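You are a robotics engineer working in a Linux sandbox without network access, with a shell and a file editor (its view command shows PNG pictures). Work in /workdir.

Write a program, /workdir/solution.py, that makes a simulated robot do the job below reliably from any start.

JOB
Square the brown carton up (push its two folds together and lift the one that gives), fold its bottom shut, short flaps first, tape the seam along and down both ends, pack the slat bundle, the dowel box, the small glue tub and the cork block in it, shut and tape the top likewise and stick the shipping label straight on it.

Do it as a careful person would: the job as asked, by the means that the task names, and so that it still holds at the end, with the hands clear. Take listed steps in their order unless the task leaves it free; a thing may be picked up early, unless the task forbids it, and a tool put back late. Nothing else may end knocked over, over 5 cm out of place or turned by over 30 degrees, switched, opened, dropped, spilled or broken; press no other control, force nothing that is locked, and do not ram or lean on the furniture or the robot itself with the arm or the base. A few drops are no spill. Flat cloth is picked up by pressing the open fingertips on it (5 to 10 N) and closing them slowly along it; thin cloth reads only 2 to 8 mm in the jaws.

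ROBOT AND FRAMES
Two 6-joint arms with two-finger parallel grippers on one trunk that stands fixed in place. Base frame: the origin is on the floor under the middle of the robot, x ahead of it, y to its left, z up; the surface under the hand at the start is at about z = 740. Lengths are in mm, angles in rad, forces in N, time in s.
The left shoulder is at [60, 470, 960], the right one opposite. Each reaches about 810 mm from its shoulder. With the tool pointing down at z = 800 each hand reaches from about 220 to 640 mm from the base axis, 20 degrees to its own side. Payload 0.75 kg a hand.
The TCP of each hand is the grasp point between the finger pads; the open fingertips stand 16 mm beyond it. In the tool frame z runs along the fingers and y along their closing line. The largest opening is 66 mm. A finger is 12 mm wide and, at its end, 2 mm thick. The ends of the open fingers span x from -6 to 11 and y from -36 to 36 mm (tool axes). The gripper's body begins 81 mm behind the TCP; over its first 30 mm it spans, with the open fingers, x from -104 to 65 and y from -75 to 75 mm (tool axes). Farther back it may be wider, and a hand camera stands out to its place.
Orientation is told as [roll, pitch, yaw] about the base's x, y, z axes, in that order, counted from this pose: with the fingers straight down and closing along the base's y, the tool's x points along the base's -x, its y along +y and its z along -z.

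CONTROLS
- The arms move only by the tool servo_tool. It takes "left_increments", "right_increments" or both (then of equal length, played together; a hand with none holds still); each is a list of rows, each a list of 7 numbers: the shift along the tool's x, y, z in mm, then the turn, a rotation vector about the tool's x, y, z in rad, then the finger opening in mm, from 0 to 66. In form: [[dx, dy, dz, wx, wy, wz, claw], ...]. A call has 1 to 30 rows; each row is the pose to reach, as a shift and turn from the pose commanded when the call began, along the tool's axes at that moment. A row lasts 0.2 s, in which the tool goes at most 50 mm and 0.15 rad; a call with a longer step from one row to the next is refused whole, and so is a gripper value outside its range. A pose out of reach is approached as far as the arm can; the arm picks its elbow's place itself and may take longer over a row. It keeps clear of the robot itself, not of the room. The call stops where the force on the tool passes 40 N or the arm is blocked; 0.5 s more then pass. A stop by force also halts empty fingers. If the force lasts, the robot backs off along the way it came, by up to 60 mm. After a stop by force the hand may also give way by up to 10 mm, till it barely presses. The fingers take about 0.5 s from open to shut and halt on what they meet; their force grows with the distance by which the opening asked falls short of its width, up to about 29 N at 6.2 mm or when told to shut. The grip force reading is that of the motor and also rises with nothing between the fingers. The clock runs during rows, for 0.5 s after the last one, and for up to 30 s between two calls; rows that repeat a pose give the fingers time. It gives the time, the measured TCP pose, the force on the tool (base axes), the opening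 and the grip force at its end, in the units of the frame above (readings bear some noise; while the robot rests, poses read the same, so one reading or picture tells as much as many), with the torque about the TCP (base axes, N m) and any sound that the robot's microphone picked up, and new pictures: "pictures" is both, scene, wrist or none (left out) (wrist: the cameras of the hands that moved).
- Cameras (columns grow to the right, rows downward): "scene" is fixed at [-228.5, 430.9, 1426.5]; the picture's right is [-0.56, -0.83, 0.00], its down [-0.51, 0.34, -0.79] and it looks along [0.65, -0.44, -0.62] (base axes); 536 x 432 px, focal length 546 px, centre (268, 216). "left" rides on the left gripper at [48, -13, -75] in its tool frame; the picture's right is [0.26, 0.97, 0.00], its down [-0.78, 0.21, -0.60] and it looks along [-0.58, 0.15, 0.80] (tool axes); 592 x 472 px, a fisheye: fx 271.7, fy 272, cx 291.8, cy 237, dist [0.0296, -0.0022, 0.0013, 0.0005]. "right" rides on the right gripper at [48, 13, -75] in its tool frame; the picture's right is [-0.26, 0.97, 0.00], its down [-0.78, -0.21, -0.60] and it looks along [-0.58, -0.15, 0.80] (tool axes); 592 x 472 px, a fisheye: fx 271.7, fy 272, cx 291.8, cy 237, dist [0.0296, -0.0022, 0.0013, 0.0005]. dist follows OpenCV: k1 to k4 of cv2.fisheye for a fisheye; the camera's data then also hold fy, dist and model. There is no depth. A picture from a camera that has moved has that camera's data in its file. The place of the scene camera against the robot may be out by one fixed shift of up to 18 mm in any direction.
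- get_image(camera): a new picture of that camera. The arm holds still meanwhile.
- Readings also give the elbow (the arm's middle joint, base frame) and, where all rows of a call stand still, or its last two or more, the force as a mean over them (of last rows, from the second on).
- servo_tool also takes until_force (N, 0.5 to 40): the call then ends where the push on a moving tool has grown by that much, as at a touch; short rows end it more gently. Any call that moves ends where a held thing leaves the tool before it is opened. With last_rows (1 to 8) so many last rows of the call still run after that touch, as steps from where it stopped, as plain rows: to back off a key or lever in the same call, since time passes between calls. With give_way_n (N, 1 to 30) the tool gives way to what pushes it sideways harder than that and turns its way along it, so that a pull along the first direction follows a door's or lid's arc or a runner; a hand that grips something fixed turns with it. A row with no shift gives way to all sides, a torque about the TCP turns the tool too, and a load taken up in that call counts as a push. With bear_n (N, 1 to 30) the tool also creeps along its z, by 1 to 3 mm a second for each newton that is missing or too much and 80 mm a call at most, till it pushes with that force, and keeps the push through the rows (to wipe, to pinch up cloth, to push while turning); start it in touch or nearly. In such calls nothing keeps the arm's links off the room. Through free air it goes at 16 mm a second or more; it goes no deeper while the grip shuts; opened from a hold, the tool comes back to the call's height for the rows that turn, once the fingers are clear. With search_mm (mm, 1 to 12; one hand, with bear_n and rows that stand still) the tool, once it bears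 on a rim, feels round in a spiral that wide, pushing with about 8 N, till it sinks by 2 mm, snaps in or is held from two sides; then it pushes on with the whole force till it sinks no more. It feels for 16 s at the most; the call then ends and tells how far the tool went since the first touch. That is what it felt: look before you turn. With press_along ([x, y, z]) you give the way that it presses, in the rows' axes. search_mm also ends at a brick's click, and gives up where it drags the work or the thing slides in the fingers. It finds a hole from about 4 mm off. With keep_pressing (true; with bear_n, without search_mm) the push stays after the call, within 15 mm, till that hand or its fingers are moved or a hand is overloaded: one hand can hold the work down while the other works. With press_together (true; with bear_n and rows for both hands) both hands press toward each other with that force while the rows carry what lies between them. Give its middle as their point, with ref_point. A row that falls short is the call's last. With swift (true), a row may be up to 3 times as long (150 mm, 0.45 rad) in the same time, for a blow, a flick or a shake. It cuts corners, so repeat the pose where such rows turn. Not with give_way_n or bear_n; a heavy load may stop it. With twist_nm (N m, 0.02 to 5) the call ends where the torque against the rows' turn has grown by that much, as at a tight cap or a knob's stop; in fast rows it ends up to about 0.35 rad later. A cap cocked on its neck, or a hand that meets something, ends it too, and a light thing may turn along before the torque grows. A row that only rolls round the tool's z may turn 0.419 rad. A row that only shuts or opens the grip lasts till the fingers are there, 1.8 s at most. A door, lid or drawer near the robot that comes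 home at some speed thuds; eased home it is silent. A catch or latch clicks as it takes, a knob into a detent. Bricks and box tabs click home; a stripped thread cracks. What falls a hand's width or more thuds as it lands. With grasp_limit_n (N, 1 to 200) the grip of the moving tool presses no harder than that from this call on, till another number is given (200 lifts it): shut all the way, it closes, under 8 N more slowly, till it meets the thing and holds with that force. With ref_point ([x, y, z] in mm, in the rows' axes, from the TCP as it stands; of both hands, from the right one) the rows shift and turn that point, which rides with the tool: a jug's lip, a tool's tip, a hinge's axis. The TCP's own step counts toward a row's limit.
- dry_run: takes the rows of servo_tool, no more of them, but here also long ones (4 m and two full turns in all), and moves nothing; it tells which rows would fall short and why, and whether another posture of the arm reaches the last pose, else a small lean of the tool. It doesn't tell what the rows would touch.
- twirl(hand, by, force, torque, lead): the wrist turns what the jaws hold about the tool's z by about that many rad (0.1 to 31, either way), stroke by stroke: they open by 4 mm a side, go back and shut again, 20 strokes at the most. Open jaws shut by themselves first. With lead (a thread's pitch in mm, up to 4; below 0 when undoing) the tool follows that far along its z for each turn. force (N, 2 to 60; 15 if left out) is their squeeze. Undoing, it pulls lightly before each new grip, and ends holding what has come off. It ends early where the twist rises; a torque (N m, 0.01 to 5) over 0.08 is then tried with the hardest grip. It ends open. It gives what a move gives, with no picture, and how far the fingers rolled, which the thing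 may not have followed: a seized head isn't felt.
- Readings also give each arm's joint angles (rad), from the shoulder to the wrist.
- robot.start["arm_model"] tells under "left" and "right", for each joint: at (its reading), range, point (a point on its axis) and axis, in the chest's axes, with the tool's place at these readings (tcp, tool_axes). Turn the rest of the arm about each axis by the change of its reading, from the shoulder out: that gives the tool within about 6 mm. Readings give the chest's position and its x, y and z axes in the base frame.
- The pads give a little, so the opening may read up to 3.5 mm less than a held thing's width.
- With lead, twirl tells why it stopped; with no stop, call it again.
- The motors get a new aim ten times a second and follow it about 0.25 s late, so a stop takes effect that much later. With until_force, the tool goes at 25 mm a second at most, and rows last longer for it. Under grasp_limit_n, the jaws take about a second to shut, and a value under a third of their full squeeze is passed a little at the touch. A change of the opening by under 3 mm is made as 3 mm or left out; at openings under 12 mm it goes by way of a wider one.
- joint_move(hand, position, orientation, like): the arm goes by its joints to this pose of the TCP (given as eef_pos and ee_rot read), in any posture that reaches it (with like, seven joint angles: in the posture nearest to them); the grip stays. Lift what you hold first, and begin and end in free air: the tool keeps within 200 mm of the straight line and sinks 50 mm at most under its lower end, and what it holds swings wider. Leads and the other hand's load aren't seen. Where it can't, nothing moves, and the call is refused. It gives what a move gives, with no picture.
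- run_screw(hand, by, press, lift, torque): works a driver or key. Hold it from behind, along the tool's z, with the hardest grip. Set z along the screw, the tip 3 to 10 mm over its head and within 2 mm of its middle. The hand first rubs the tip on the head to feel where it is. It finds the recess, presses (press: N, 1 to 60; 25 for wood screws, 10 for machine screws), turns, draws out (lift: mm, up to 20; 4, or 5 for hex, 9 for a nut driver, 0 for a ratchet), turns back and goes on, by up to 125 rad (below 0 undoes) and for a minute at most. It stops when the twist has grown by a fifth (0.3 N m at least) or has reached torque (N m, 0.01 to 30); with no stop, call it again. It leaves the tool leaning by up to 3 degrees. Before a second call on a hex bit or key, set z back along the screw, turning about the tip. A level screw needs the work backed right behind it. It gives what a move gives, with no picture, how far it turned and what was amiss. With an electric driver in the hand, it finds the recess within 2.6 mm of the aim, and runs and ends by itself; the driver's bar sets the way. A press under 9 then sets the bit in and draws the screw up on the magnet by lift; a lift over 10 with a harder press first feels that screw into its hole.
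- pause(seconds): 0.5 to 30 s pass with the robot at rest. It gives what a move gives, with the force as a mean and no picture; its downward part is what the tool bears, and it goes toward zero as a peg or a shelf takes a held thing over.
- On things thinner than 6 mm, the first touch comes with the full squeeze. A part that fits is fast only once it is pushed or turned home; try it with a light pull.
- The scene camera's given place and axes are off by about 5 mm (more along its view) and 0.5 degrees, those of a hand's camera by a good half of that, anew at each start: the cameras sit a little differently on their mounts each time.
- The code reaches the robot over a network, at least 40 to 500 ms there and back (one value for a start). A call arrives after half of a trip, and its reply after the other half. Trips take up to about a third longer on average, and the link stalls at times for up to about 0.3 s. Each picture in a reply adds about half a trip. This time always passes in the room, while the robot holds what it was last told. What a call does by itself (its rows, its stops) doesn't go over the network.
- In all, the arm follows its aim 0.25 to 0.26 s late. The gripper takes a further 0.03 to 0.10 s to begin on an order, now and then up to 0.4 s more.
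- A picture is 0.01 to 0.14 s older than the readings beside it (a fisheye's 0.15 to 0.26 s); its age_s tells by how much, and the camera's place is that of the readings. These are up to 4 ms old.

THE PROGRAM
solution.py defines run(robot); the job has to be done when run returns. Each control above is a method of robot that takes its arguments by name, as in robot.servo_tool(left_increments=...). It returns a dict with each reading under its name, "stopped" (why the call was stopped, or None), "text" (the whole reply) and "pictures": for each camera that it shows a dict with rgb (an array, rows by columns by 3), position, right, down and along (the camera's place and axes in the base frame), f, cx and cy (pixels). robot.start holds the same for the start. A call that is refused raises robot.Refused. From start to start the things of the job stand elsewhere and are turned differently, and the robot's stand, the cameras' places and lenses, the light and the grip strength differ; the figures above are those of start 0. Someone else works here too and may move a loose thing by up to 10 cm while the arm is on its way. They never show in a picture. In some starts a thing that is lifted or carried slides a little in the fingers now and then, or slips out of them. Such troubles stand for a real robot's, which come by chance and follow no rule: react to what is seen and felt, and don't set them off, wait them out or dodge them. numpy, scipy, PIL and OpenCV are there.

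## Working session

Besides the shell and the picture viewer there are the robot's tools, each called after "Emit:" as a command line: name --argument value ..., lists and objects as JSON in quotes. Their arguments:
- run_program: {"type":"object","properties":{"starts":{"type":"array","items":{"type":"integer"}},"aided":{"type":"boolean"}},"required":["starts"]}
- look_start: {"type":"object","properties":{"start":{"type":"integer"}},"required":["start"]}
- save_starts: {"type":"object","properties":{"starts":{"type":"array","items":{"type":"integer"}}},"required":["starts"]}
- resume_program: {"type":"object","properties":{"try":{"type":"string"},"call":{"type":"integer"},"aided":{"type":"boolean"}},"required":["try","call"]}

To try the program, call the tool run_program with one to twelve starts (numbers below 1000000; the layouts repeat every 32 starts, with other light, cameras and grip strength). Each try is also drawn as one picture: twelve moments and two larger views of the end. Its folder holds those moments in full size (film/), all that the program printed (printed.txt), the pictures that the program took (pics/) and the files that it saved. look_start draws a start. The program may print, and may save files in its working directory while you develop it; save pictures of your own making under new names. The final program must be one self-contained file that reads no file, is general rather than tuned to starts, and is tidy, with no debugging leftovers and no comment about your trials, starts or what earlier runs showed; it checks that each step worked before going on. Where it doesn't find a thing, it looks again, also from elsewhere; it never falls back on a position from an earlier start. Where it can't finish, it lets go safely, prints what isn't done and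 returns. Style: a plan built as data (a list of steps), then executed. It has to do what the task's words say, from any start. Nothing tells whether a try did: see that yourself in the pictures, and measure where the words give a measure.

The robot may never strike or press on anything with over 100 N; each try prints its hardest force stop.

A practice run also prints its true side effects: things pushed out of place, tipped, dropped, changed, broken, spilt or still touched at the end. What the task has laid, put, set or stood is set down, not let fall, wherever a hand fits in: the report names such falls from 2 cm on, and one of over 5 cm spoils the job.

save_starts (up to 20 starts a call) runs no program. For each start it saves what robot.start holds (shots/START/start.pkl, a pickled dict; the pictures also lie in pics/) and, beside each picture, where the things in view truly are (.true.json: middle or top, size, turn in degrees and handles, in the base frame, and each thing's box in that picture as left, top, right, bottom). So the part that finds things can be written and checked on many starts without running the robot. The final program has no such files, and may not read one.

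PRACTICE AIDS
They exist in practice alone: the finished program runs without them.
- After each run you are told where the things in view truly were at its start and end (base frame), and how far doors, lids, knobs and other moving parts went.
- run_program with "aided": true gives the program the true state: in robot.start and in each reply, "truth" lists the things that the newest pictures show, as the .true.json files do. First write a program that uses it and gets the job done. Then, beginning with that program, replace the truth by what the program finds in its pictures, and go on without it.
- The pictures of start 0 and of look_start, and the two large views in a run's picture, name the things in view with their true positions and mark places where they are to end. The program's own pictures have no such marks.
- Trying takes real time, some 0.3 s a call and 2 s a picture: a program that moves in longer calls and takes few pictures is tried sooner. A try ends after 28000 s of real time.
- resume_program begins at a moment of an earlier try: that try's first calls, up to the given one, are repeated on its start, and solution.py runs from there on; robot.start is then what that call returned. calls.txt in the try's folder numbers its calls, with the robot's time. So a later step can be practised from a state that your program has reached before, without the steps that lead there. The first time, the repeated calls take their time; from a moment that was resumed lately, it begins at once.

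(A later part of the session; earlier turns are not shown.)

Emit:
run_program --starts '[192,193,197,205,210,214,1020,1033,1030,1034,189,199]' --aided true

```text
start 192: the program ran to its end; ended at 1641 s after 795 calls; force stops 0; side effects: none; picture: runs/107_start192/film.png
truly, at the start (base frame, mm): slat bundle middle [485.0, 257.0, 755.0], turned 96.0 degrees; brown carton inside top [388.0, 29.0, 818.0], turned -72.0 degrees; dowel box middle [342.0, 241.0, 757.0], turned 29.0 degrees; small glue tub middle [594.0, 127.0, 757.0], turned -51.0 degrees; cork block middle [408.0, 394.0, 754.0], turned -35.0 degrees; shipping label middle [438.0, -535.0, 815.0], turned -85.0 degrees; brown carton back bottom flap middle [392.0, -127.0, 751.0], turned to 0.0 degrees (shut 90.0, open 0.0); brown carton left bottom flap middle [339.0, 50.0, 748.0], turned to 0.0 degrees (shut 90.0, open 0.0); brown carton front bottom flap middle [346.0, 15.0, 742.0], turned to 0.0 degrees (shut 90.0, open 0.0); brown carton right bottom flap middle [407.0, -160.0, 744.0], turned to -0.0 degrees (shut 90.0, open 0.0); brown carton left wall middle [414.0, 75.0, 748.0], turned to 2.0 degrees (shut 90.0, open 0.0); brown carton back wall middle [472.0, -101.0, 751.0], turned to 178.0 degrees (shut 90.0, open 0.0); brown carton left top flap middle [490.0, 99.0, 748.0], turned to 0.0 degrees (shut 90.0, open 0.0); brown carton right wall middle [483.0, -135.0, 744.0], turned to 2.0 degrees (shut 90.0, open 0.0); brown carton front top flap middle [505.0, 67.0, 742.0], turned to 0.0 degrees (shut 90.0, open 0.0); brown carton back top flap middle [552.0, -75.0, 751.0], turned to 0.0 degrees (shut 90.0, open 0.0)
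truly, at the end (base frame, mm): brown carton middle [351.0, -124.0, 787.0], turned 144.0 degrees; shipping label middle [376.0, -89.0, 835.0], turned 54.0 degrees; label feeder middle [464.0, -533.0, 777.0], turned -85.0 degrees; red tape gun middle [494.0, -388.0, 769.0], turned -5.0 degrees; brown carton front top flap middle [374.0, -93.0, 833.0], turned to 90.1 degrees (shut 90.0, open 0.0); brown carton left top flap middle [454.0, -104.0, 829.0], turned to 89.8 degrees (shut 90.0, open 0.0); brown carton left wall middle [486.0, -126.0, 787.0], turned to 88.8 degrees (shut 90.0, open 0.0); brown carton back top flap middle [416.0, -28.0, 833.0], turned to 90.1 degrees (shut 90.0, open 0.0)
truly, parts that move: brown carton back bottom flap turns from 90 (shut) to 0 (open) degrees: 0 at the start, -6.5 to 90.3 on the way, 90 at the end; brown carton left bottom flap turns from 90 (shut) to 0 (open) degrees: 0 at the start, 0 to 96.4 on the way, 89.7 at the end; brown carton front bottom flap turns from 90 (shut) to 0 (open) degrees: 0 at the start, -1.5 to 90.3 on the way, 90 at the end; brown carton right bottom flap turns from 90 (shut) to 0 (open) degrees: -0 at the start, -0 to 95.9 on the way, 89.7 at the end; brown carton left wall turns from 90 (shut) to 0 (open) degrees: 2 at the start, 2 to 135 on the way, 88.8 at the end; brown carton back wall turns from 90 (shut) to 0 (open) degrees: 178 at the start, 45 to 178 on the way, 91.2 at the end; brown carton left top flap turns from 90 (shut) to 0 (open) degrees: 0 at the start, 0 to 98.9 on the way, 89.8 at the end; brown carton right wall turns from 90 (shut) to 0 (open) degrees: 2 at the start, 2 to 88.8 on the way, 88.8 at the end

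start 193: the program ran to its end; ended at 1776 s after 958 calls; force stops 0; side effects: none; picture: runs/107_start193/film.png
truly, at the start (base frame, mm): brown carton middle [426.0, 124.0, 742.0], turned -58.0 degrees; slat bundle middle [515.0, 337.0, 755.0], turned -40.0 degrees; brown carton inside top [392.0, 103.0, 818.0], turned -58.0 degrees; dowel box middle [382.0, 453.0, 757.0], turned 111.0 degrees; small glue tub middle [750.0, 412.0, 757.0], turned 111.0 degrees; cork block middle [675.0, 229.0, 754.0], turned 29.0 degrees; shipping label middle [642.0, -399.0, 815.0], turned -91.0 degrees; brown carton front bottom flap middle [355.0, 79.0, 742.0], turned to 0.0 degrees (shut 90.0, open 0.0); brown carton back bottom flap middle [435.0, -48.0, 751.0], turned to 0.0 degrees (shut 90.0, open 0.0); brown carton left bottom flap middle [339.0, 111.0, 748.0], turned to 0.0 degrees (shut 90.0, open 0.0); brown carton left wall middle [407.0, 153.0, 748.0], turned to 2.0 degrees (shut 90.0, open 0.0); brown carton back wall middle [506.0, -3.0, 751.0], turned to 178.0 degrees (shut 90.0, open 0.0); brown carton left top flap middle [475.0, 196.0, 748.0], turned to 0.0 degrees (shut 90.0, open 0.0); red tape gun middle [483.0, -215.0, 769.0], turned 15.0 degrees; brown carton front top flap middle [497.0, 168.0, 742.0], turned to 0.0 degrees (shut 90.0, open 0.0); brown carton back top flap middle [577.0, 42.0, 751.0], turned to 0.0 degrees (shut 90.0, open 0.0)
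truly, at the end (base frame, mm): brown carton middle [441.0, -29.0, 787.0], turned 147.0 degrees; brown carton inside top [482.0, 35.0, 748.0], turned 147.0 degrees; shipping label middle [461.0, 12.0, 835.0], turned -121.0 degrees; red tape gun middle [485.0, -213.0, 769.0], turned 11.0 degrees; label feeder middle [668.0, -399.0, 777.0], turned -91.0 degrees; brown carton right top flap middle [418.0, 78.0, 829.0], turned to 89.8 degrees (shut 90.0, open 0.0); brown carton right wall middle [386.0, 97.0, 787.0], turned to 87.5 degrees (shut 90.0, open 0.0); brown carton back top flap middle [498.0, 71.0, 833.0], turned to 90.1 degrees (shut 90.0, open 0.0); brown carton back wall middle [518.0, 103.0, 787.0], turned to 92.5 degrees (shut 90.0, open 0.0)
truly, parts that move: brown carton front bottom flap turns from 90 (shut) to 0 (open) degrees: 0 at the start, -1.5 to 90.3 on the way, 90 at the end; brown carton back bottom flap turns from 90 (shut) to 0 (open) degrees: 0 at the start, -6.2 to 90.3 on the way, 90 at the end; brown carton left bottom flap turns from 90 (shut) to 0 (open) degrees: 0 at the start, 0 to 94.1 on the way, 89.7 at the end; brown carton left wall turns from 90 (shut) to 0 (open) degrees: 2 at the start, 2 to 135 on the way, 87.5 at the end; brown carton back wall turns from 90 (shut) to 0 (open) degrees: 178 at the start, 45 to 178 on the way, 92.5 at the end; brown carton left top flap turns from 90 (shut) to 0 (open) degrees: 0 at the start, 0 to 99.1 on the way, 89.8 at the end; brown carton front top flap turns from 90 (shut) to 0 (open) degrees: 0 at the start, -0.1 to 90.3 on the way, 90.1 at the end; brown carton back top flap turns from 90 (shut) to 0 (open) degrees: 0 at the start, -3.7 to 90.3 on the way, 90.1 at the end

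start 197: the program ran to its end; ended at 2338 s after 1035 calls; force stops 0; side effects: none; picture: runs/107_start197/film.png
truly, at the start (base frame, mm): brown carton middle [445.0, 234.0, 742.0], turned -76.0 degrees; slat bundle middle [466.0, 394.0, 755.0], turned 177.0 degrees; brown carton inside top [407.0, 224.0, 818.0], turned -76.0 degrees; dowel box middle [420.0, 503.0, 757.0], turned -86.0 degrees; small glue tub middle [696.0, 239.0, 757.0], turned 92.0 degrees; cork block middle [682.0, 426.0, 754.0], turned 79.0 degrees; shipping label middle [610.0, -351.0, 815.0], turned -93.0 degrees; brown carton back bottom flap middle [399.0, 68.0, 751.0], turned to 0.0 degrees (shut 90.0, open 0.0); brown carton front bottom flap middle [364.0, 214.0, 742.0], turned to 0.0 degrees (shut 90.0, open 0.0); brown carton back wall middle [481.0, 88.0, 751.0], turned to 178.0 degrees (shut 90.0, open 0.0); brown carton left bottom flap middle [359.0, 249.0, 748.0], turned to 0.0 degrees (shut 90.0, open 0.0); brown carton left wall middle [437.0, 268.0, 748.0], turned to 2.0 degrees (shut 90.0, open 0.0); brown carton back top flap middle [562.0, 108.0, 751.0], turned to 0.0 degrees (shut 90.0, open 0.0); brown carton front top flap middle [527.0, 254.0, 742.0], turned to 0.0 degrees (shut 90.0, open 0.0); brown carton left top flap middle [514.0, 287.0, 748.0], turned to 0.0 degrees (shut 90.0, open 0.0)
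truly, at the end (base frame, mm): brown carton middle [440.0, -30.0, 787.0], turned 147.0 degrees; brown carton inside top [482.0, 35.0, 748.0], turned 147.0 degrees; shipping label middle [453.0, 10.0, 835.0], turned 62.0 degrees; label feeder middle [636.0, -352.0, 777.0], turned -93.0 degrees; brown carton right top flap middle [419.0, 77.0, 829.0], turned to 89.7 degrees (shut 90.0, open 0.0); brown carton right wall middle [386.0, 97.0, 787.0], turned to 87.9 degrees (shut 90.0, open 0.0); brown carton back top flap middle [499.0, 70.0, 833.0], turned to 90.0 degrees (shut 90.0, open 0.0); brown carton back wall middle [520.0, 102.0, 787.0], turned to 92.1 degrees (shut 90.0, open 0.0); red tape gun middle [610.0, -195.0, 769.0], turned 2.0 degrees
truly, parts that move: brown carton back bottom flap turns from 90 (shut) to 0 (open) degrees: 0 at the start, -7.1 to 90.3 on the way, 90 at the end; brown carton front bottom flap turns from 90 (shut) to 0 (open) degrees: 0 at the start, -1.5 to 90.3 on the way, 90 at the end; brown carton back wall turns from 90 (shut) to 0 (open) degrees: 178 at the start, 45 to 178 on the way, 92.1 at the end; brown carton left bottom flap turns from 90 (shut) to 0 (open) degrees: 0 at the start, 0 to 97 on the way, 89.7 at the end; brown carton left wall turns from 90 (shut) to 0 (open) degrees: 2 at the start, 2 to 135 on the way, 87.9 at the end; brown carton back top flap turns from 90 (shut) to 0 (open) degrees: 0 at the start, -2.3 to 90.3 on the way, 90 at the end; brown carton front top flap turns from 90 (shut) to 0 (open) degrees: 0 at the start, -1.2 to 90.3 on the way, 90 at the end; brown carton left top flap turns from 90 (shut) to 0 (open) degrees: 0 at the start, 0 to 98.7 on the way, 89.7 at the end

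start 205: the program ran to its end; ended at 1818 s after 987 calls; force stops 0; side effects: none; picture: runs/107_start205/film.png
truly, at the start (base frame, mm): brown carton middle [416.0, 151.0, 742.0], turned -98.0 degrees; slat bundle middle [381.0, 344.0, 755.0], turned -22.0 degrees; brown carton inside top [377.0, 156.0, 818.0], turned -98.0 degrees; dowel box middle [387.0, 486.0, 757.0], turned -150.0 degrees; small glue tub middle [497.0, 477.0, 757.0], turned -12.0 degrees; cork block middle [548.0, 347.0, 754.0], turned 53.0 degrees; shipping label middle [449.0, -406.0, 815.0], turned -127.0 degrees; brown carton back bottom flap middle [312.0, 14.0, 751.0], turned to 0.0 degrees (shut 90.0, open 0.0); brown carton back wall middle [395.0, 2.0, 751.0], turned to 178.0 degrees (shut 90.0, open 0.0); brown carton front bottom flap middle [333.0, 162.0, 742.0], turned to 0.0 degrees (shut 90.0, open 0.0); brown carton back top flap middle [478.0, -9.0, 751.0], turned to 0.0 degrees (shut 90.0, open 0.0); brown carton left bottom flap middle [341.0, 196.0, 748.0], turned to 0.0 degrees (shut 90.0, open 0.0); brown carton left wall middle [421.0, 185.0, 748.0], turned to 2.0 degrees (shut 90.0, open 0.0); brown carton front top flap middle [499.0, 139.0, 742.0], turned to 0.0 degrees (shut 90.0, open 0.0); red tape gun middle [469.0, -195.0, 769.0], turned 6.0 degrees; brown carton left top flap middle [500.0, 174.0, 748.0], turned to 0.0 degrees (shut 90.0, open 0.0)
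truly, at the end (base frame, mm): brown carton middle [428.0, -17.0, 787.0], turned 147.0 degrees; shipping label middle [457.0, 12.0, 835.0], turned -122.0 degrees; label feeder middle [470.0, -421.0, 777.0], turned -127.0 degrees
truly, parts that move: brown carton back bottom flap turns from 90 (shut) to 0 (open) degrees: 0 at the start, -5.1 to 90.3 on the way, 90 at the end; brown carton back wall turns from 90 (shut) to 0 (open) degrees: 178 at the start, 45 to 178 on the way, 92.4 at the end; brown carton front bottom flap turns from 90 (shut) to 0 (open) degrees: 0 at the start, -1.5 to 90.3 on the way, 90 at the end; brown carton back top flap turns from 90 (shut) to 0 (open) degrees: 0 at the start, -4.2 to 90.3 on the way, 90.1 at the end; brown carton left bottom flap turns from 90 (shut) to 0 (open) degrees: 0 at the start, 0 to 96 on the way, 89.7 at the end; brown carton left wall turns from 90 (shut) to 0 (open) degrees: 2 at the start, 2 to 135 on the way, 87.6 at the end; brown carton front top flap turns from 90 (shut) to 0 (open) degrees: 0 at the start, -0.8 to 90.3 on the way, 90.1 at the end; brown carton left top flap turns from 90 (shut) to 0 (open) degrees: 0 at the start, 0 to 97.1 on the way, 89.8 at the end

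start 210: the program ran to its end; ended at 1202 s after 520 calls; force stops 0; side effects: none; picture: runs/107_start210/film.png
truly, at the start (base frame, mm): slat bundle middle [427.0, 387.0, 755.0], turned 166.0 degrees; brown carton inside top [429.0, 208.0, 818.0], turned -106.0 degrees; dowel box middle [373.0, 518.0, 757.0], turned -90.0 degrees; small glue tub middle [509.0, 478.0, 757.0], turned -71.0 degrees; cork block middle [554.0, 576.0, 754.0], turned -11.0 degrees; shipping label middle [489.0, -359.0, 815.0], turned -89.0 degrees; brown carton back bottom flap middle [346.0, 76.0, 751.0], turned to 0.0 degrees (shut 90.0, open 0.0); brown carton back wall middle [427.0, 53.0, 751.0], turned to 178.0 degrees (shut 90.0, open 0.0); brown carton front bottom flap middle [387.0, 220.0, 742.0], turned to 0.0 degrees (shut 90.0, open 0.0); brown carton back top flap middle [508.0, 30.0, 751.0], turned to 0.0 degrees (shut 90.0, open 0.0); brown carton left bottom flap middle [400.0, 253.0, 748.0], turned to 0.0 degrees (shut 90.0, open 0.0); brown carton left wall middle [477.0, 231.0, 748.0], turned to 2.0 degrees (shut 90.0, open 0.0); brown carton front top flap middle [548.0, 175.0, 742.0], turned to 0.0 degrees (shut 90.0, open 0.0); brown carton left top flap middle [554.0, 210.0, 748.0], turned to 0.0 degrees (shut 90.0, open 0.0); red tape gun middle [542.0, -156.0, 769.0], turned 0.0 degrees
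truly, at the end (base frame, mm): brown carton middle [330.0, -126.0, 861.0], turned -36.0 degrees; slat bundle middle [614.0, 387.0, 755.0], turned 89.0 degrees; brown carton inside top [375.0, -64.0, 901.0], turned -36.0 degrees; dowel box middle [373.0, 518.0, 757.0], turned -90.0 degrees; small glue tub middle [509.0, 478.0, 757.0], turned -71.0 degrees; cork block middle [554.0, 576.0, 754.0], turned -11.0 degrees; shipping label middle [489.0, -359.0, 815.0], turned -89.0 degrees; label feeder middle [515.0, -359.0, 777.0], turned -89.0 degrees; brown carton right bottom flap middle [436.0, -108.0, 903.0], turned to 89.9 degrees (shut 90.0, open 0.0); brown carton front bottom flap middle [352.0, -95.0, 907.0], turned to 90.1 degrees (shut 90.0, open 0.0); brown carton right wall middle [466.0, -131.0, 861.0], turned to 89.2 degrees (shut 90.0, open 0.0)
truly, parts that move: brown carton back bottom flap turns from 90 (shut) to 0 (open) degrees: 0 at the start, -5.5 to 90.3 on the way, 90.2 at the end; brown carton back wall turns from 90 (shut) to 0 (open) degrees: 178 at the start, 45 to 178 on the way, 90.8 at the end; brown carton front bottom flap turns from 90 (shut) to 0 (open) degrees: 0 at the start, -1.5 to 90.3 on the way, 90.1 at the end; brown carton back top flap turns from 90 (shut) to 0 (open) degrees: 0 at the start, -3.5 to 3 on the way, 0.6 at the end; brown carton left bottom flap turns from 90 (shut) to 0 (open) degrees: 0 at the start, 0 to 90.5 on the way, 89.9 at the end; brown carton left wall turns from 90 (shut) to 0 (open) degrees: 2 at the start, 2 to 135 on the way, 89.2 at the end; brown carton front top flap turns from 90 (shut) to 0 (open) degrees: 0 at the start, -1.1 to 6 on the way, 0.6 at the end; brown carton left top flap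 turns from 90 (shut) to 0 (open) degrees: 0 at the start, 0 to 0 on the way, -0 at the end

start 214: the program ran to its end; ended at 1738 s after 888 calls; force stops 0; side effects: none; picture: runs/107_start214/film.png
truly, at the start (base frame, mm): brown carton middle [442.0, 113.0, 742.0], turned -95.0 degrees; slat bundle middle [359.0, 326.0, 755.0], turned -105.0 degrees; brown carton inside top [403.0, 116.0, 818.0], turned -95.0 degrees; dowel box middle [352.0, 495.0, 757.0], turned 85.0 degrees; small glue tub middle [461.0, 299.0, 757.0], turned -2.0 degrees; cork block middle [541.0, 463.0, 754.0], turned -160.0 degrees; shipping label middle [493.0, -395.0, 815.0], turned -90.0 degrees; brown carton back bottom flap middle [346.0, -29.0, 751.0], turned to 0.0 degrees (shut 90.0, open 0.0); brown carton back wall middle [430.0, -36.0, 751.0], turned to 178.0 degrees (shut 90.0, open 0.0); brown carton front bottom flap middle [359.0, 120.0, 742.0], turned to 0.0 degrees (shut 90.0, open 0.0); brown carton left bottom flap middle [366.0, 155.0, 748.0], turned to 0.0 degrees (shut 90.0, open 0.0); brown carton left wall middle [445.0, 148.0, 748.0], turned to 2.0 degrees (shut 90.0, open 0.0); brown carton back top flap middle [513.0, -44.0, 751.0], turned to 0.0 degrees (shut 90.0, open 0.0); brown carton left top flap middle [525.0, 141.0, 748.0], turned to 0.0 degrees (shut 90.0, open 0.0); red tape gun middle [462.0, -241.0, 769.0], turned 10.0 degrees; brown carton front top flap middle [526.0, 106.0, 742.0], turned to 0.0 degrees (shut 90.0, open 0.0)
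truly, at the end (base frame, mm): brown carton middle [427.0, -24.0, 787.0], turned 146.0 degrees; brown carton inside top [470.0, 40.0, 748.0], turned 146.0 degrees; shipping label middle [458.0, 4.0, 835.0], turned -123.0 degrees; label feeder middle [519.0, -395.0, 777.0], turned -90.0 degrees; red tape gun middle [460.0, -240.0, 769.0], turned 10.0 degrees; brown carton right top flap middle [408.0, 83.0, 829.0], turned to 89.7 degrees (shut 90.0, open 0.0); brown carton right wall middle [376.0, 104.0, 787.0], turned to 88.3 degrees (shut 90.0, open 0.0); brown carton back top flap middle [488.0, 74.0, 833.0], turned to 90.0 degrees (shut 90.0, open 0.0); brown carton back wall middle [510.0, 105.0, 787.0], turned to 91.7 degrees (shut 90.0, open 0.0)
truly, parts that move: brown carton back bottom flap turns from 90 (shut) to 0 (open) degrees: 0 at the start, -6.1 to 90.3 on the way, 90 at the end; brown carton back wall turns from 90 (shut) to 0 (open) degrees: 178 at the start, 45 to 178 on the way, 91.7 at the end; brown carton front bottom flap turns from 90 (shut) to 0 (open) degrees: 0 at the start, -1.5 to 90.3 on the way, 90 at the end; brown carton left bottom flap turns from 90 (shut) to 0 (open) degrees: 0 at the start, 0 to 94.3 on the way, 89.7 at the end; brown carton left wall turns from 90 (shut) to 0 (open) degrees: 2 at the start, 2 to 135 on the way, 88.3 at the end; brown carton back top flap turns from 90 (shut) to 0 (open) degrees: 0 at the start, -3.8 to 90.3 on the way, 90 at the end; brown carton left top flap turns from 90 (shut) to 0 (open) degrees: 0 at the start, 0 to 97.4 on the way, 89.7 at the end; brown carton front top flap turns from 90 (shut) to 0 (open) degrees: 0 at the start, -1.6 to 90.3 on the way, 90.1 at the end

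start 1020: the program ran to its end; ended at 1653 s after 821 calls; force stops 0; side effects: none; picture: runs/107_start1020/film.png
truly, at the start (base frame, mm): brown carton middle [443.0, 93.0, 742.0], turned -112.0 degrees; slat bundle middle [471.0, 339.0, 755.0], turned -102.0 degrees; brown carton inside top [407.0, 108.0, 818.0], turned -112.0 degrees; dowel box middle [669.0, 334.0, 757.0], turned 46.0 degrees; small glue tub middle [588.0, 217.0, 757.0], turned -137.0 degrees; cork block middle [319.0, 467.0, 754.0], turned 74.0 degrees; shipping label middle [532.0, -424.0, 815.0], turned -98.0 degrees; brown carton left bottom flap middle [382.0, 156.0, 748.0], turned to 0.0 degrees (shut 90.0, open 0.0); brown carton front bottom flap middle [366.0, 125.0, 742.0], turned to 0.0 degrees (shut 90.0, open 0.0); brown carton back bottom flap middle [309.0, -14.0, 751.0], turned to 0.0 degrees (shut 90.0, open 0.0); brown carton left wall middle [457.0, 126.0, 748.0], turned to 2.0 degrees (shut 90.0, open 0.0); brown carton back wall middle [387.0, -45.0, 751.0], turned to 178.0 degrees (shut 90.0, open 0.0); brown carton back top flap middle [464.0, -77.0, 751.0], turned to 0.0 degrees (shut 90.0, open 0.0); brown carton left top flap middle [531.0, 96.0, 748.0], turned to 0.0 degrees (shut 90.0, open 0.0); brown carton front top flap middle [521.0, 62.0, 742.0], turned to 0.0 degrees (shut 90.0, open 0.0)
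truly, at the end (base frame, mm): brown carton middle [428.0, -20.0, 787.0], turned 147.0 degrees; brown carton inside top [469.0, 45.0, 748.0], turned 147.0 degrees; shipping label middle [458.0, 11.0, 835.0], turned -122.0 degrees; label feeder middle [558.0, -428.0, 777.0], turned -98.0 degrees; red tape gun middle [539.0, -249.0, 769.0], turned 5.0 degrees; brown carton right top flap middle [405.0, 87.0, 829.0], turned to 89.8 degrees (shut 90.0, open 0.0); brown carton right wall middle [373.0, 106.0, 787.0], turned to 87.6 degrees (shut 90.0, open 0.0); brown carton back top flap middle [485.0, 80.0, 833.0], turned to 90.1 degrees (shut 90.0, open 0.0); brown carton back wall middle [506.0, 113.0, 787.0], turned to 92.4 degrees (shut 90.0, open 0.0)
truly, parts that move: brown carton left bottom flap turns from 90 (shut) to 0 (open) degrees: 0 at the start, 0 to 93.2 on the way, 89.7 at the end; brown carton front bottom flap turns from 90 (shut) to 0 (open) degrees: 0 at the start, -1.5 to 90.3 on the way, 90 at the end; brown carton back bottom flap turns from 90 (shut) to 0 (open) degrees: 0 at the start, -7.1 to 90.3 on the way, 90 at the end; brown carton left wall turns from 90 (shut) to 0 (open) degrees: 2 at the start, 2 to 135 on the way, 87.6 at the end; brown carton back wall turns from 90 (shut) to 0 (open) degrees: 178 at the start, 45 to 178 on the way, 92.4 at the end; brown carton back top flap turns from 90 (shut) to 0 (open) degrees: 0 at the start, -3.3 to 90.3 on the way, 90.1 at the end; brown carton left top flap turns from 90 (shut) to 0 (open) degrees: 0 at the start, 0 to 96.5 on the way, 89.8 at the end; brown carton front top flap turns from 90 (shut) to 0 (open) degrees: 0 at the start, -0.3 to 90.3 on the way, 90.1 at the end

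start 1033: the program ran to its end; ended at 1783 s after 845 calls; force stops 0; side effects: none; picture: runs/107_start1033/film.png
truly, at the start (base frame, mm): brown carton middle [516.0, -37.0, 742.0], turned -92.0 degrees; slat bundle middle [433.0, 175.0, 755.0], turned -1.0 degrees; brown carton inside top [476.0, -35.0, 818.0], turned -92.0 degrees; dowel box middle [434.0, 341.0, 757.0], turned 102.0 degrees; small glue tub middle [639.0, 296.0, 757.0], turned 82.0 degrees; cork block middle [571.0, 197.0, 754.0], turned 129.0 degrees; shipping label middle [534.0, -564.0, 815.0], turned -117.0 degrees; brown carton back bottom flap middle [426.0, -183.0, 751.0], turned to 0.0 degrees (shut 90.0, open 0.0); brown carton back wall middle [510.0, -187.0, 751.0], turned to 178.0 degrees (shut 90.0, open 0.0); brown carton front bottom flap middle [432.0, -34.0, 742.0], turned to 0.0 degrees (shut 90.0, open 0.0); brown carton left bottom flap middle [437.0, 1.0, 748.0], turned to 0.0 degrees (shut 90.0, open 0.0); brown carton left wall middle [517.0, -2.0, 748.0], turned to 2.0 degrees (shut 90.0, open 0.0); brown carton back top flap middle [594.0, -190.0, 751.0], turned to 0.0 degrees (shut 90.0, open 0.0); brown carton front top flap middle [600.0, -40.0, 742.0], turned to 0.0 degrees (shut 90.0, open 0.0); brown carton left top flap middle [597.0, -5.0, 748.0], turned to 0.0 degrees (shut 90.0, open 0.0); red tape gun middle [509.0, -398.0, 769.0], turned -3.0 degrees
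truly, at the end (base frame, mm): brown carton middle [366.0, -130.0, 787.0], turned 144.0 degrees; shipping label middle [386.0, -89.0, 835.0], turned -125.0 degrees; red tape gun middle [512.0, -404.0, 769.0], turned -10.0 degrees; label feeder middle [557.0, -575.0, 777.0], turned -117.0 degrees; brown carton front top flap middle [388.0, -99.0, 833.0], turned to 90.1 degrees (shut 90.0, open 0.0); brown carton left top flap middle [467.0, -110.0, 829.0], turned to 89.8 degrees (shut 90.0, open 0.0); brown carton left wall middle [499.0, -131.0, 787.0], turned to 87.4 degrees (shut 90.0, open 0.0); brown carton back top flap middle [427.0, -33.0, 833.0], turned to 90.1 degrees (shut 90.0, open 0.0); brown carton right top flap middle [348.0, -22.0, 829.0], turned to 89.8 degrees (shut 90.0, open 0.0)
truly, parts that move: brown carton back bottom flap turns from 90 (shut) to 0 (open) degrees: 0 at the start, -7.3 to 90.3 on the way, 90 at the end; brown carton back wall turns from 90 (shut) to 0 (open) degrees: 178 at the start, 45 to 178 on the way, 92.6 at the end; brown carton front bottom flap turns from 90 (shut) to 0 (open) degrees: 0 at the start, -1.5 to 90.3 on the way, 90 at the end; brown carton left bottom flap turns from 90 (shut) to 0 (open) degrees: 0 at the start, 0 to 93.1 on the way, 89.7 at the end; brown carton left wall turns from 90 (shut) to 0 (open) degrees: 2 at the start, 2 to 135 on the way, 87.4 at the end; brown carton back top flap turns from 90 (shut) to 0 (open) degrees: 0 at the start, -2.3 to 90.3 on the way, 90.1 at the end; brown carton front top flap turns from 90 (shut) to 0 (open) degrees: 0 at the start, -0.3 to 90.3 on the way, 90.1 at the end; brown carton left top flap turns from 90 (shut) to 0 (open) degrees: 0 at the start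, 0 to 98.6 on the way, 89.8 at the end

start 1030: the program ran to its end; ended at 1618 s after 843 calls; force stops 0; side effects: pk label is still touched; picture: runs/107_start1030/film.png
truly, at the start (base frame, mm): brown carton middle [432.0, 159.0, 742.0], turned -96.0 degrees; slat bundle middle [372.0, 365.0, 755.0], turned -10.0 degrees; brown carton inside top [393.0, 163.0, 818.0], turned -96.0 degrees; dowel box middle [328.0, 547.0, 757.0], turned -101.0 degrees; small glue tub middle [505.0, 551.0, 757.0], turned 64.0 degrees; cork block middle [518.0, 361.0, 754.0], turned 89.0 degrees; shipping label middle [482.0, -364.0, 815.0], turned -117.0 degrees; brown carton back bottom flap middle [335.0, 18.0, 751.0], turned to 0.0 degrees (shut 90.0, open 0.0); brown carton back wall middle [418.0, 10.0, 751.0], turned to 178.0 degrees (shut 90.0, open 0.0); brown carton front bottom flap middle [349.0, 167.0, 742.0], turned to 0.0 degrees (shut 90.0, open 0.0); brown carton left bottom flap middle [356.0, 202.0, 748.0], turned to 0.0 degrees (shut 90.0, open 0.0); brown carton back top flap middle [501.0, 2.0, 751.0], turned to 0.0 degrees (shut 90.0, open 0.0); brown carton left wall middle [436.0, 194.0, 748.0], turned to 2.0 degrees (shut 90.0, open 0.0); red tape gun middle [457.0, -186.0, 769.0], turned 8.0 degrees; brown carton front top flap middle [516.0, 151.0, 742.0], turned to 0.0 degrees (shut 90.0, open 0.0); brown carton left top flap middle [515.0, 187.0, 748.0], turned to 0.0 degrees (shut 90.0, open 0.0)
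truly, at the end (base frame, mm): brown carton middle [345.0, -117.0, 787.0], turned 143.0 degrees; shipping label middle [478.0, -360.0, 879.0], turned -116.0 degrees; label feeder middle [505.0, -376.0, 777.0], turned -117.0 degrees; brown carton front top flap middle [368.0, -87.0, 833.0], turned to 90.2 degrees (shut 90.0, open 0.0); red tape gun middle [680.0, -239.0, 769.0], turned -3.0 degrees; brown carton back top flap middle [410.0, -22.0, 833.0], turned to 90.2 degrees (shut 90.0, open 0.0); brown carton right top flap middle [331.0, -9.0, 829.0], turned to 89.9 degrees (shut 90.0, open 0.0); brown carton back wall middle [433.0, 9.0, 787.0], turned to 92.6 degrees (shut 90.0, open 0.0); brown carton right wall middle [300.0, 13.0, 787.0], turned to 87.4 degrees (shut 90.0, open 0.0)
truly, parts that move: brown carton back bottom flap turns from 90 (shut) to 0 (open) degrees: 0 at the start, -8.1 to 90.3 on the way, 90 at the end; brown carton back wall turns from 90 (shut) to 0 (open) degrees: 178 at the start, 45 to 178 on the way, 92.6 at the end; brown carton front bottom flap turns from 90 (shut) to 0 (open) degrees: 0 at the start, -1.5 to 90.3 on the way, 90 at the end; brown carton left bottom flap turns from 90 (shut) to 0 (open) degrees: 0 at the start, 0 to 94.7 on the way, 89.7 at the end; brown carton back top flap turns from 90 (shut) to 0 (open) degrees: 0 at the start, -3.1 to 90.3 on the way, 90.2 at the end; brown carton left wall turns from 90 (shut) to 0 (open) degrees: 2 at the start, 2 to 135 on the way, 87.4 at the end; brown carton front top flap turns from 90 (shut) to 0 (open) degrees: 0 at the start, -1.3 to 90.3 on the way, 90.2 at the end; brown carton left top flap turns from 90 (shut) to 0 (open) degrees: 0 at the start, 0 to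 99.7 on the way, 89.9 at the end

start 1034: the program ran to its end; ended at 1558 s after 787 calls; force stops 0; side effects: none; picture: runs/107_start1034/film.png
truly, at the start (base frame, mm): brown carton middle [330.0, 74.0, 742.0], turned -95.0 degrees; slat bundle middle [370.0, 307.0, 755.0], turned 158.0 degrees; brown carton inside top [290.0, 78.0, 818.0], turned -95.0 degrees; dowel box middle [331.0, 418.0, 757.0], turned -168.0 degrees; small glue tub middle [510.0, 393.0, 757.0], turned -55.0 degrees; cork block middle [574.0, 178.0, 754.0], turned 155.0 degrees; shipping label middle [503.0, -483.0, 815.0], turned -92.0 degrees; brown carton back wall middle [317.0, -75.0, 751.0], turned to 178.0 degrees (shut 90.0, open 0.0); brown carton back top flap middle [400.0, -82.0, 751.0], turned to 0.0 degrees (shut 90.0, open 0.0); brown carton back bottom flap middle [233.0, -68.0, 751.0], turned to 0.0 degrees (shut 90.0, open 0.0); brown carton front top flap middle [413.0, 67.0, 742.0], turned to 0.0 degrees (shut 90.0, open 0.0); brown carton left wall middle [333.0, 109.0, 748.0], turned to 2.0 degrees (shut 90.0, open 0.0); brown carton left top flap middle [412.0, 102.0, 748.0], turned to 0.0 degrees (shut 90.0, open 0.0); brown carton front bottom flap middle [246.0, 81.0, 742.0], turned to 0.0 degrees (shut 90.0, open 0.0); red tape gun middle [448.0, -270.0, 769.0], turned 16.0 degrees; brown carton left bottom flap middle [253.0, 116.0, 748.0], turned to 0.0 degrees (shut 90.0, open 0.0)
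truly, at the end (base frame, mm): brown carton middle [433.0, -17.0, 787.0], turned 147.0 degrees; brown carton inside top [475.0, 48.0, 748.0], turned 147.0 degrees; shipping label middle [448.0, 22.0, 835.0], turned 61.0 degrees; label feeder middle [529.0, -484.0, 777.0], turned -92.0 degrees; red tape gun middle [448.0, -268.0, 769.0], turned 12.0 degrees; brown carton right top flap middle [411.0, 90.0, 829.0], turned to 89.7 degrees (shut 90.0, open 0.0); brown carton right wall middle [378.0, 110.0, 787.0], turned to 87.4 degrees (shut 90.0, open 0.0); brown carton back top flap middle [490.0, 84.0, 833.0], turned to 90.0 degrees (shut 90.0, open 0.0); brown carton back wall middle [510.0, 116.0, 787.0], turned to 92.6 degrees (shut 90.0, open 0.0)
truly, parts that move: brown carton back wall turns from 90 (shut) to 0 (open) degrees: 178 at the start, 45 to 178 on the way, 92.6 at the end; brown carton back top flap turns from 90 (shut) to 0 (open) degrees: 0 at the start, -3.4 to 90.3 on the way, 90 at the end; brown carton back bottom flap turns from 90 (shut) to 0 (open) degrees: 0 at the start, -6.7 to 90.3 on the way, 90 at the end; brown carton front top flap turns from 90 (shut) to 0 (open) degrees: 0 at the start, -0.5 to 90.3 on the way, 90 at the end; brown carton left wall turns from 90 (shut) to 0 (open) degrees: 2 at the start, 2 to 135 on the way, 87.4 at the end; brown carton left top flap turns from 90 (shut) to 0 (open) degrees: 0 at the start, 0 to 95.6 on the way, 89.7 at the end; brown carton front bottom flap turns from 90 (shut) to 0 (open) degrees: 0 at the start, -1.5 to 90.3 on the way, 90 at the end; brown carton left bottom flap turns from 90 (shut) to 0 (open) degrees: 0 at the start, 0 to 94.7 on the way, 89.7 at the end

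start 189: the program ran to its end; ended at 1530 s after 794 calls; force stops 0; side effects: none; picture: runs/107_start189/film.png
truly, at the start (base frame, mm): brown carton middle [434.0, 49.0, 742.0], turned -85.0 degrees; slat bundle middle [601.0, 235.0, 755.0], turned -178.0 degrees; brown carton inside top [395.0, 46.0, 818.0], turned -85.0 degrees; dowel box middle [449.0, 251.0, 757.0], turned -52.0 degrees; small glue tub middle [623.0, 342.0, 757.0], turned -123.0 degrees; cork block middle [516.0, 387.0, 754.0], turned -1.0 degrees; shipping label middle [520.0, -482.0, 815.0], turned -56.0 degrees; brown carton back bottom flap middle [363.0, -107.0, 751.0], turned to 0.0 degrees (shut 90.0, open 0.0); brown carton front bottom flap middle [351.0, 43.0, 742.0], turned to 0.0 degrees (shut 90.0, open 0.0); brown carton left bottom flap middle [352.0, 78.0, 748.0], turned to 0.0 degrees (shut 90.0, open 0.0); brown carton back wall middle [447.0, -100.0, 751.0], turned to 178.0 degrees (shut 90.0, open 0.0); brown carton left wall middle [432.0, 84.0, 748.0], turned to 2.0 degrees (shut 90.0, open 0.0); brown carton back top flap middle [530.0, -93.0, 751.0], turned to 0.0 degrees (shut 90.0, open 0.0); brown carton front top flap middle [518.0, 56.0, 742.0], turned to 0.0 degrees (shut 90.0, open 0.0); brown carton left top flap middle [511.0, 91.0, 748.0], turned to 0.0 degrees (shut 90.0, open 0.0)
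truly, at the end (base frame, mm): brown carton middle [377.0, -130.0, 787.0], turned 139.0 degrees; shipping label middle [406.0, -105.0, 835.0], turned 49.0 degrees; label feeder middle [541.0, -468.0, 777.0], turned -56.0 degrees; red tape gun middle [567.0, -295.0, 769.0], turned 4.0 degrees; brown carton front top flap middle [402.0, -101.0, 833.0], turned to 90.2 degrees (shut 90.0, open 0.0); brown carton left top flap middle [483.0, -120.0, 829.0], turned to 89.8 degrees (shut 90.0, open 0.0); brown carton left wall middle [512.0, -145.0, 787.0], turned to 89.6 degrees (shut 90.0, open 0.0); brown carton back top flap middle [452.0, -42.0, 833.0], turned to 90.1 degrees (shut 90.0, open 0.0); brown carton right top flap middle [371.0, -24.0, 829.0], turned to 89.8 degrees (shut 90.0, open 0.0)
truly, parts that move: brown carton back bottom flap turns from 90 (shut) to 0 (open) degrees: 0 at the start, -7 to 90.3 on the way, 90 at the end; brown carton front bottom flap turns from 90 (shut) to 0 (open) degrees: 0 at the start, -1.5 to 90.3 on the way, 90 at the end; brown carton left bottom flap turns from 90 (shut) to 0 (open) degrees: 0 at the start, 0 to 94.6 on the way, 89.7 at the end; brown carton back wall turns from 90 (shut) to 0 (open) degrees: 178 at the start, 45 to 178 on the way, 90.4 at the end; brown carton left wall turns from 90 (shut) to 0 (open) degrees: 2 at the start, 2 to 135 on the way, 89.6 at the end; brown carton back top flap turns from 90 (shut) to 0 (open) degrees: 0 at the start, -4.6 to 90.3 on the way, 90.1 at the end; brown carton front top flap turns from 90 (shut) to 0 (open) degrees: 0 at the start, -1.1 to 90.3 on the way, 90.2 at the end; brown carton left top flap turns from 90 (shut) to 0 (open) degrees: 0 at the start,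 0 to 98.1 on the way, 89.8 at the end

start 199: the program ran to its end; ended at 1539 s after 792 calls; force stops 0; side effects: none; picture: runs/107_start199/film.png
truly, at the start (base frame, mm): slat bundle middle [392.0, 342.0, 755.0], turned 162.0 degrees; brown carton inside top [443.0, 125.0, 818.0], turned -90.0 degrees; dowel box middle [538.0, 524.0, 757.0], turned -123.0 degrees; small glue tub middle [534.0, 377.0, 757.0], turned -156.0 degrees; cork block middle [679.0, 153.0, 754.0], turned -161.0 degrees; shipping label middle [543.0, -395.0, 815.0], turned -90.0 degrees; brown carton back bottom flap middle [399.0, -25.0, 751.0], turned to 0.0 degrees (shut 90.0, open 0.0); brown carton back wall middle [483.0, -25.0, 751.0], turned to 178.0 degrees (shut 90.0, open 0.0); brown carton front bottom flap middle [399.0, 125.0, 742.0], turned to 0.0 degrees (shut 90.0, open 0.0); brown carton left bottom flap middle [403.0, 160.0, 748.0], turned to 0.0 degrees (shut 90.0, open 0.0); brown carton left wall middle [483.0, 160.0, 748.0], turned to 2.0 degrees (shut 90.0, open 0.0); brown carton back top flap middle [567.0, -25.0, 751.0], turned to 0.0 degrees (shut 90.0, open 0.0); brown carton front top flap middle [567.0, 125.0, 742.0], turned to 0.0 degrees (shut 90.0, open 0.0); brown carton left top flap middle [563.0, 160.0, 748.0], turned to 0.0 degrees (shut 90.0, open 0.0); red tape gun middle [512.0, -241.0, 769.0], turned 10.0 degrees
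truly, at the end (base frame, mm): brown carton middle [439.0, -28.0, 787.0], turned 146.0 degrees; brown carton inside top [482.0, 36.0, 748.0], turned 146.0 degrees; shipping label middle [462.0, 9.0, 835.0], turned -124.0 degrees; label feeder middle [569.0, -395.0, 777.0], turned -90.0 degrees; red tape gun middle [513.0, -242.0, 769.0], turned 7.0 degrees; brown carton right top flap middle [419.0, 79.0, 829.0], turned to 89.8 degrees (shut 90.0, open 0.0); brown carton right wall middle [387.0, 99.0, 787.0], turned to 88.3 degrees (shut 90.0, open 0.0); brown carton back top flap middle [500.0, 71.0, 833.0], turned to 90.1 degrees (shut 90.0, open 0.0); brown carton back wall middle [521.0, 102.0, 787.0], turned to 91.7 degrees (shut 90.0, open 0.0)
truly, parts that move: brown carton back bottom flap turns from 90 (shut) to 0 (open) degrees: 0 at the start, -7 to 90.3 on the way, 90 at the end; brown carton back wall turns from 90 (shut) to 0 (open) degrees: 178 at the start, 45 to 178 on the way, 91.7 at the end; brown carton front bottom flap turns from 90 (shut) to 0 (open) degrees: 0 at the start, -1.5 to 90.3 on the way, 90 at the end; brown carton left bottom flap turns from 90 (shut) to 0 (open) degrees: 0 at the start, 0 to 91.1 on the way, 89.7 at the end; brown carton left wall turns from 90 (shut) to 0 (open) degrees: 2 at the start, 2 to 135 on the way, 88.3 at the end; brown carton back top flap turns from 90 (shut) to 0 (open) degrees: 0 at the start, -1.5 to 90.3 on the way, 90.1 at the end; brown carton front top flap turns from 90 (shut) to 0 (open) degrees: 0 at the start, -0.9 to 90.3 on the way, 90.1 at the end; brown carton left top flap turns from 90 (shut) to 0 (open) degrees: 0 at the start, 0 to 99.6 on the way, 89.8 at the end
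```

```bash
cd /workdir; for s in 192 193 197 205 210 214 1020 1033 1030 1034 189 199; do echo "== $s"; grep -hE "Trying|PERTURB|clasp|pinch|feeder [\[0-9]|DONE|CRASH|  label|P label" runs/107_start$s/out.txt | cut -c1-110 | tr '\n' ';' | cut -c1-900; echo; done
```

```text
== 192
  F leaflet 0.42  F carton 0.61  F gun 0.73  F feeder 0.5  F slat 0.67  F dowel 0.67  F tub 0.86  F cork 0.64 ;  found gun 1.2 feeder 1.0 slat 0.7 dowel 0.6 tub 0.4 cork 0.2;  L#198 feeder 44 0.53 439 -535 817 y-84 e -2 0 2 y1;  PERTURB to 402 -95 862 -43;  clasp 2.7;Trying to shut and tape the bottom: test.;  L#234 feeder 48 0.53 439 -535 816 y-85 e -2 0 1 y0;  clasp 18.7;  clasp -1.0;  L#731 feeder 45 0.47 439 -535 817 y-85 e -2 -1 2 y-0;  L#736 feeder 51 0.52 439 -534 816 y-85 e -2 0 1 y-0;  pinch 0 0.0;  feeder [18.] [18.];  label 0.37 6 11 2 -4 4 -1;  P label True 4 -35 47 yaw 90 tilt 0;  label 0.77 1 1 0 1 2 -1;ALL DONE 248;

== 193
  F leaflet 0.46  F carton 0.63  F gun 0.73  F feeder 0.43  F slat 0.63  F dowel 0.72  F tub 0.76  F cork 0.66;  found gun 1.2 feeder 0.7 slat 0.3 dowel 0.8 tub 1.0 cork 0.3;  clasp 16.5;  L#685 feeder 65 0.47 642 -400 813 y-92 e 0 -1 -2 y-1;  PERTURB to 411 -41 787 -23;  clasp 18.7;Trying to shut and tape the top: test.;  L#724 feeder 60 0.47 642 -400 813 y-92 e 1 -2 -2 y-1;  clasp 18.7;  L#856 feeder 31 0.51 641 -400 814 y-91 e 0 -1 -1 y0;  L#864 feeder 4 0.34 642 -398 814 y-92 e 1 1 -1 y-1;  pinch 0 0.0;  feeder [7.] [7.];  label 0.38 -5 -11 -4 -1 -10 2;  P label True -1 -32 48 yaw -88 tilt 0;  label 0.7 -4 -3 0 1 1 1;ALL DONE 279;

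== 197
  F leaflet 0.45  F carton 0.62  F gun 0.77  F feeder 0.49  F slat 0.61  F dowel 0.78  F tub 0.8  F cork 0.68 ;  found gun 1.2 feeder 0.4 slat 0.5 dowel 0.5 tub 0.9 cork 0.6;  L#287 feeder 79 0.53 608 -347 814 y-92 e -1 0 -1 y0;  PERTURB to 400 -40 864 -25;  clasp 18.7;Trying to shut and tape the bottom: test.;  L#327 feeder 74 0.52 608 -347 815 y-92 e -2 0 0 y1;  clasp 18.7;  clasp 15.1;Trying to pack the slat bundle: stopped in row 6 (left hand): the held thing left the tool; the commanded pose;  L#557 feeder 43 0.44 608 -346 814 y-93;  L#914 feeder 42 0.47 608 -348 814 y-92 e -1 -1 -1 y1;  L#923 feeder 38 0.46 607 -344 815 y-93 e -2 3 0 y0;  pinch 0 0.5;  feeder [13.] [13.];  label 0.49 2 -5 -9 -4 10 -4;  label 0.51 -2 3 -9 -7 10 1;  P label True -5 -37 45 yaw 95 tilt 0;  label 0.72 2 -8 0 1 0 5;ALL DONE 301;

== 205
  F leaflet 0.46  F carton 0.59  F gun 0.78  F feeder 0.47  F slat 0.63  F dowel 0.73  F tub 0.76  F cork 0.66;  found gun 0.2 feeder 0.1 slat 0.3 dowel 0.4 tub 0.4 cork 0.2;  clasp 16.3;  L#612 feeder 42 0.49 446 -407 816 y-127 e -1 1 1 y-0;  PERTURB to 405 -91 788 -41;  clasp 6.7;Trying to shut and tape the top: test.;  L#651 feeder 47 0.50 445 -406 816 y-128 e -1 1 1 y-1;  clasp 18.7;  L#795 feeder 50 0.47 446 -407 815 y-127 e 0 0 0 y-0;  L#801 feeder 24 0.41 447 -407 815 y-127 e 0 0 0 y-0;  pinch 0 0.0;  feeder [18.] [18.];  label 0.53 -3 -10 3 -5 -8 -2;  label 0.5 0 2 4 -5 -9 -1;  P label True 13 -37 46 yaw -89 tilt 0;  label 0.7 3 12 -1 1 2 1;Trying to tidy up: the hands cannot get there.;Trying to tidy up: the hands cannot get there.;Trying to tidy up: the hands cannot get there.;Trying to tidy up: the hands cannot get there.;NOT DONE tidy up;

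== 210
  F leaflet 0.45  F carton 0.64  F gun 0.8  F feeder 0.52  F slat 0.65  F dowel 0.79  F tub 0.82  F cork 0.73 ;  found gun 1.5 feeder 1.3 slat 0.4 dowel 0.2 tub 0.6 cork 0.5;  L#243 feeder 63 0.52 492 -357 815 y-89 e -1 -1 0 y-0;  PERTURB to 419 -46 863 -43;  clasp 12.0;Trying to shut and tape the bottom: test.;  L#280 feeder 63 0.52 492 -357 815 y-89 e -1 -1 0 y-1;  clasp 18.7;  clasp -2.9;Trying to turn the carton over: the carton has not turned over.;  L#458 feeder 79 0.54 492 -357 814 y-88 e -1 -1 -1 y-0;  clasp -3.3;Trying to turn the carton over: the carton has not turned over.;  L#484 feeder 81 0.54 492 -358 814 y-88 e 0 -1 -1 y-0;  clasp -4.1;Trying to turn the carton over: the carton has not turned over.;  L#508 feeder 84 0.55 492 -357 814 y-88 e -1 -1 -1 y-0;  clasp -4.0;Trying to turn the carton over: the carton has not turned over.;NOT DONE turn the carton over;

== 214
  F leaflet 0.38  F carton 0.61  F gun 0.72  F feeder 0.55  F slat 0.61  F dowel 0.58  F tub 0.82  F cork 0.57;  found gun 0.6 feeder 1.2 slat 0.4 dowel 0.7 tub 0.2 cork 0.1;  clasp 12.0;  L#597 feeder 83 0.58 496 -388 815 y-89 e -2 -1 0 y0;  PERTURB to 420 -59 787 -23;  clasp 16.9;Trying to shut and tape the top: test.;  L#635 feeder 68 0.55 496 -388 816 y-89 e -2 0 1 y-0;  clasp 18.7;  L#779 feeder 65 0.55 496 -389 815 y-89 e -2 -1 0 y0;  L#784 feeder 45 0.50 496 -388 815 y-90 e -2 0 0 y-1;  pinch 0 0.0;  feeder [18.] [18.];  label 0.49 -4 -10 0 -6 -15 -2;  label 0.48 -1 1 0 -6 -16 -1;  P label True 14 -36 47 yaw -90 tilt 0;  label 0.65 2 14 -1 1 3 1;ALL DONE 238;

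== 1020
  F leaflet 0.17  F leaflet 0.46  F carton 0.6  F gun 0.77  F feeder 0.4  F slat 0.64  F dowel 0.76  F tub 0.7;  found gun 0.8 feeder 1.0 slat 0.2 dowel 0.8 tub 0.4 cork 1.2;  clasp 13.9;  L#707 feeder 32 0.44 532 -427 812 y-99 e -1 0 -3 y-1;  L#713 feeder 14 0.38 532 -425 813 y-98 e -1 1 -2 y-0;  pinch 0 0.0;  feeder [14.] [14.];  label 0.49 0 -11 0 -6 -11 -1;  label 0.5 0 -1 0 -6 -11 -1;  P label True 14 -35 48 yaw -90 tilt 0;  label 0.68 1 11 -1 1 -1 0;ALL DONE 256;

== 1033
  F leaflet 0.4  F carton 0.51  F gun 0.61  F feeder 0.45  F slat 0.64  F dowel 0.7  F tub 0.73  F cork 0.6 ed;  found gun 2.2 feeder 0.8 slat 1.3 dowel 0.6 tub 0.3 cork 0.3;Trying to square the carton up: the carton is not where it should be.;  L#142 feeder 17 0.54 538 -565 813 y-118 e 2 -3 -2 y-1;  clasp 14.9;  L#745 feeder 43 0.49 545 -567 813 y-116 e 9 -5 -2 y0;  L#752 feeder 21 0.41 543 -563 816 y-118 e 7 -1 1 y-1;  pinch 0 0.0;  feeder [12.] [12.];  label 0.39 -4 -16 -3 -5 -8 -1;  P label True -2 -33 47 yaw -89 tilt 0;  label 0.71 -2 -5 0 2 0 0;ALL DONE 324;

== 1030
  F leaflet 0.43  F carton 0.59  F gun 0.72  F feeder 0.45  F slat 0.56  F dowel 0.64  F tub 0.76  F cork 0.68;  found gun 1.5 feeder 1.3 slat 0.7 dowel 1.1 tub 0.2 cork 1.0;  clasp 12.7;  L#738 feeder 33 0.45 482 -367 815 y-117 e -1 0 0 y1;  L#745 feeder 38 0.51 487 -371 813 y-117 e 4 -5 -2 y0;  pinch 0 0.4;  feeder [7.] [7.];  label 0.46 8 -6 -5 -8 4 -6;Trying to stick the label on: the hands cannot get there.;  feeder [7.] [7.];Trying to stick the label on: the hands cannot get there.;  feeder [8.] [8.];Trying to stick the label on: the hands cannot get there.;  feeder [8.] [8.];Trying to stick the label on: the hands cannot get there.;NOT DONE stick the label on;

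== 1034
  F leaflet 0.41  F carton 0.65  F gun 0.77  F feeder 0.52  F slat 0.6  F dowel 0.65  F tub 0.78  F cork 0.71 ;  found gun 0.8 feeder 1.5 slat 0.6 dowel 0.7 tub 0.6 cork 0.6;  clasp 5.9;  L#673 feeder 83 0.57 493 -486 814 y-93 e 0 -1 -1 y-0;  L#680 feeder 65 0.56 493 -488 813 y-92 e 0 -3 -2 y0;  pinch 0 0.0;  feeder [7.] [7.];  label 0.46 2 -7 -8 -4 3 -4;  label 0.48 1 -1 -7 -4 2 -1;  P label True -5 -36 47 yaw 94 tilt 0;  label 0.8 2 -5 0 0 1 3;ALL DONE 201;

== 189
  F leaflet 0.48  F carton 0.63  F gun 0.73  F feeder 0.47  F slat 0.71  F dowel 0.75  F tub 0.83  F cork 0.72;  found gun 1.8 feeder 0.7 slat 0.8 dowel 0.5 tub 0.4 cork 0.3;Trying to shut and tape the bottom: the hands cannot get there.;  L#243 feeder 71 0.65 523 -483 813 y-56 e 3 -2 -2 y-0;  clasp 16.7;  L#730 feeder 75 0.55 520 -481 814 y-57 e 1 -1 -1 y-1;  L#737 feeder 53 0.51 522 -477 818 y-58 e 2 3 3 y-2;  pinch 0 1.6;  feeder [10.] [10.];  label 0.38 -3 -3 -1 -6 1 -4;  P label True 6 -39 45 yaw 90 tilt 0;  label 0.72 4 5 0 1 1 1;ALL DONE 210;

== 199
  F leaflet 0.46  F carton 0.6  F gun 0.74  F feeder 0.52  F slat 0.6  F dowel 0.64  F tub 0.66  F cork 0.67 e;  found gun 0.9 feeder 0.9 slat 0.6 dowel 0.4 tub 0.1 cork 0.1;  clasp 9.9;  L#685 feeder 48 0.49 544 -395 816 y-90 e -2 -1 1 y0;  L#690 feeder 39 0.49 546 -393 814 y-91 e 0 1 -1 y-1;  pinch 0 0.0;  feeder [8.] [8.];  label 0.36 1 2 -4 -5 -7 -4;  P label True 3 -35 48 yaw -90 tilt 0;  label 0.65 -1 0 0 0 1 0;ALL DONE 191;
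```

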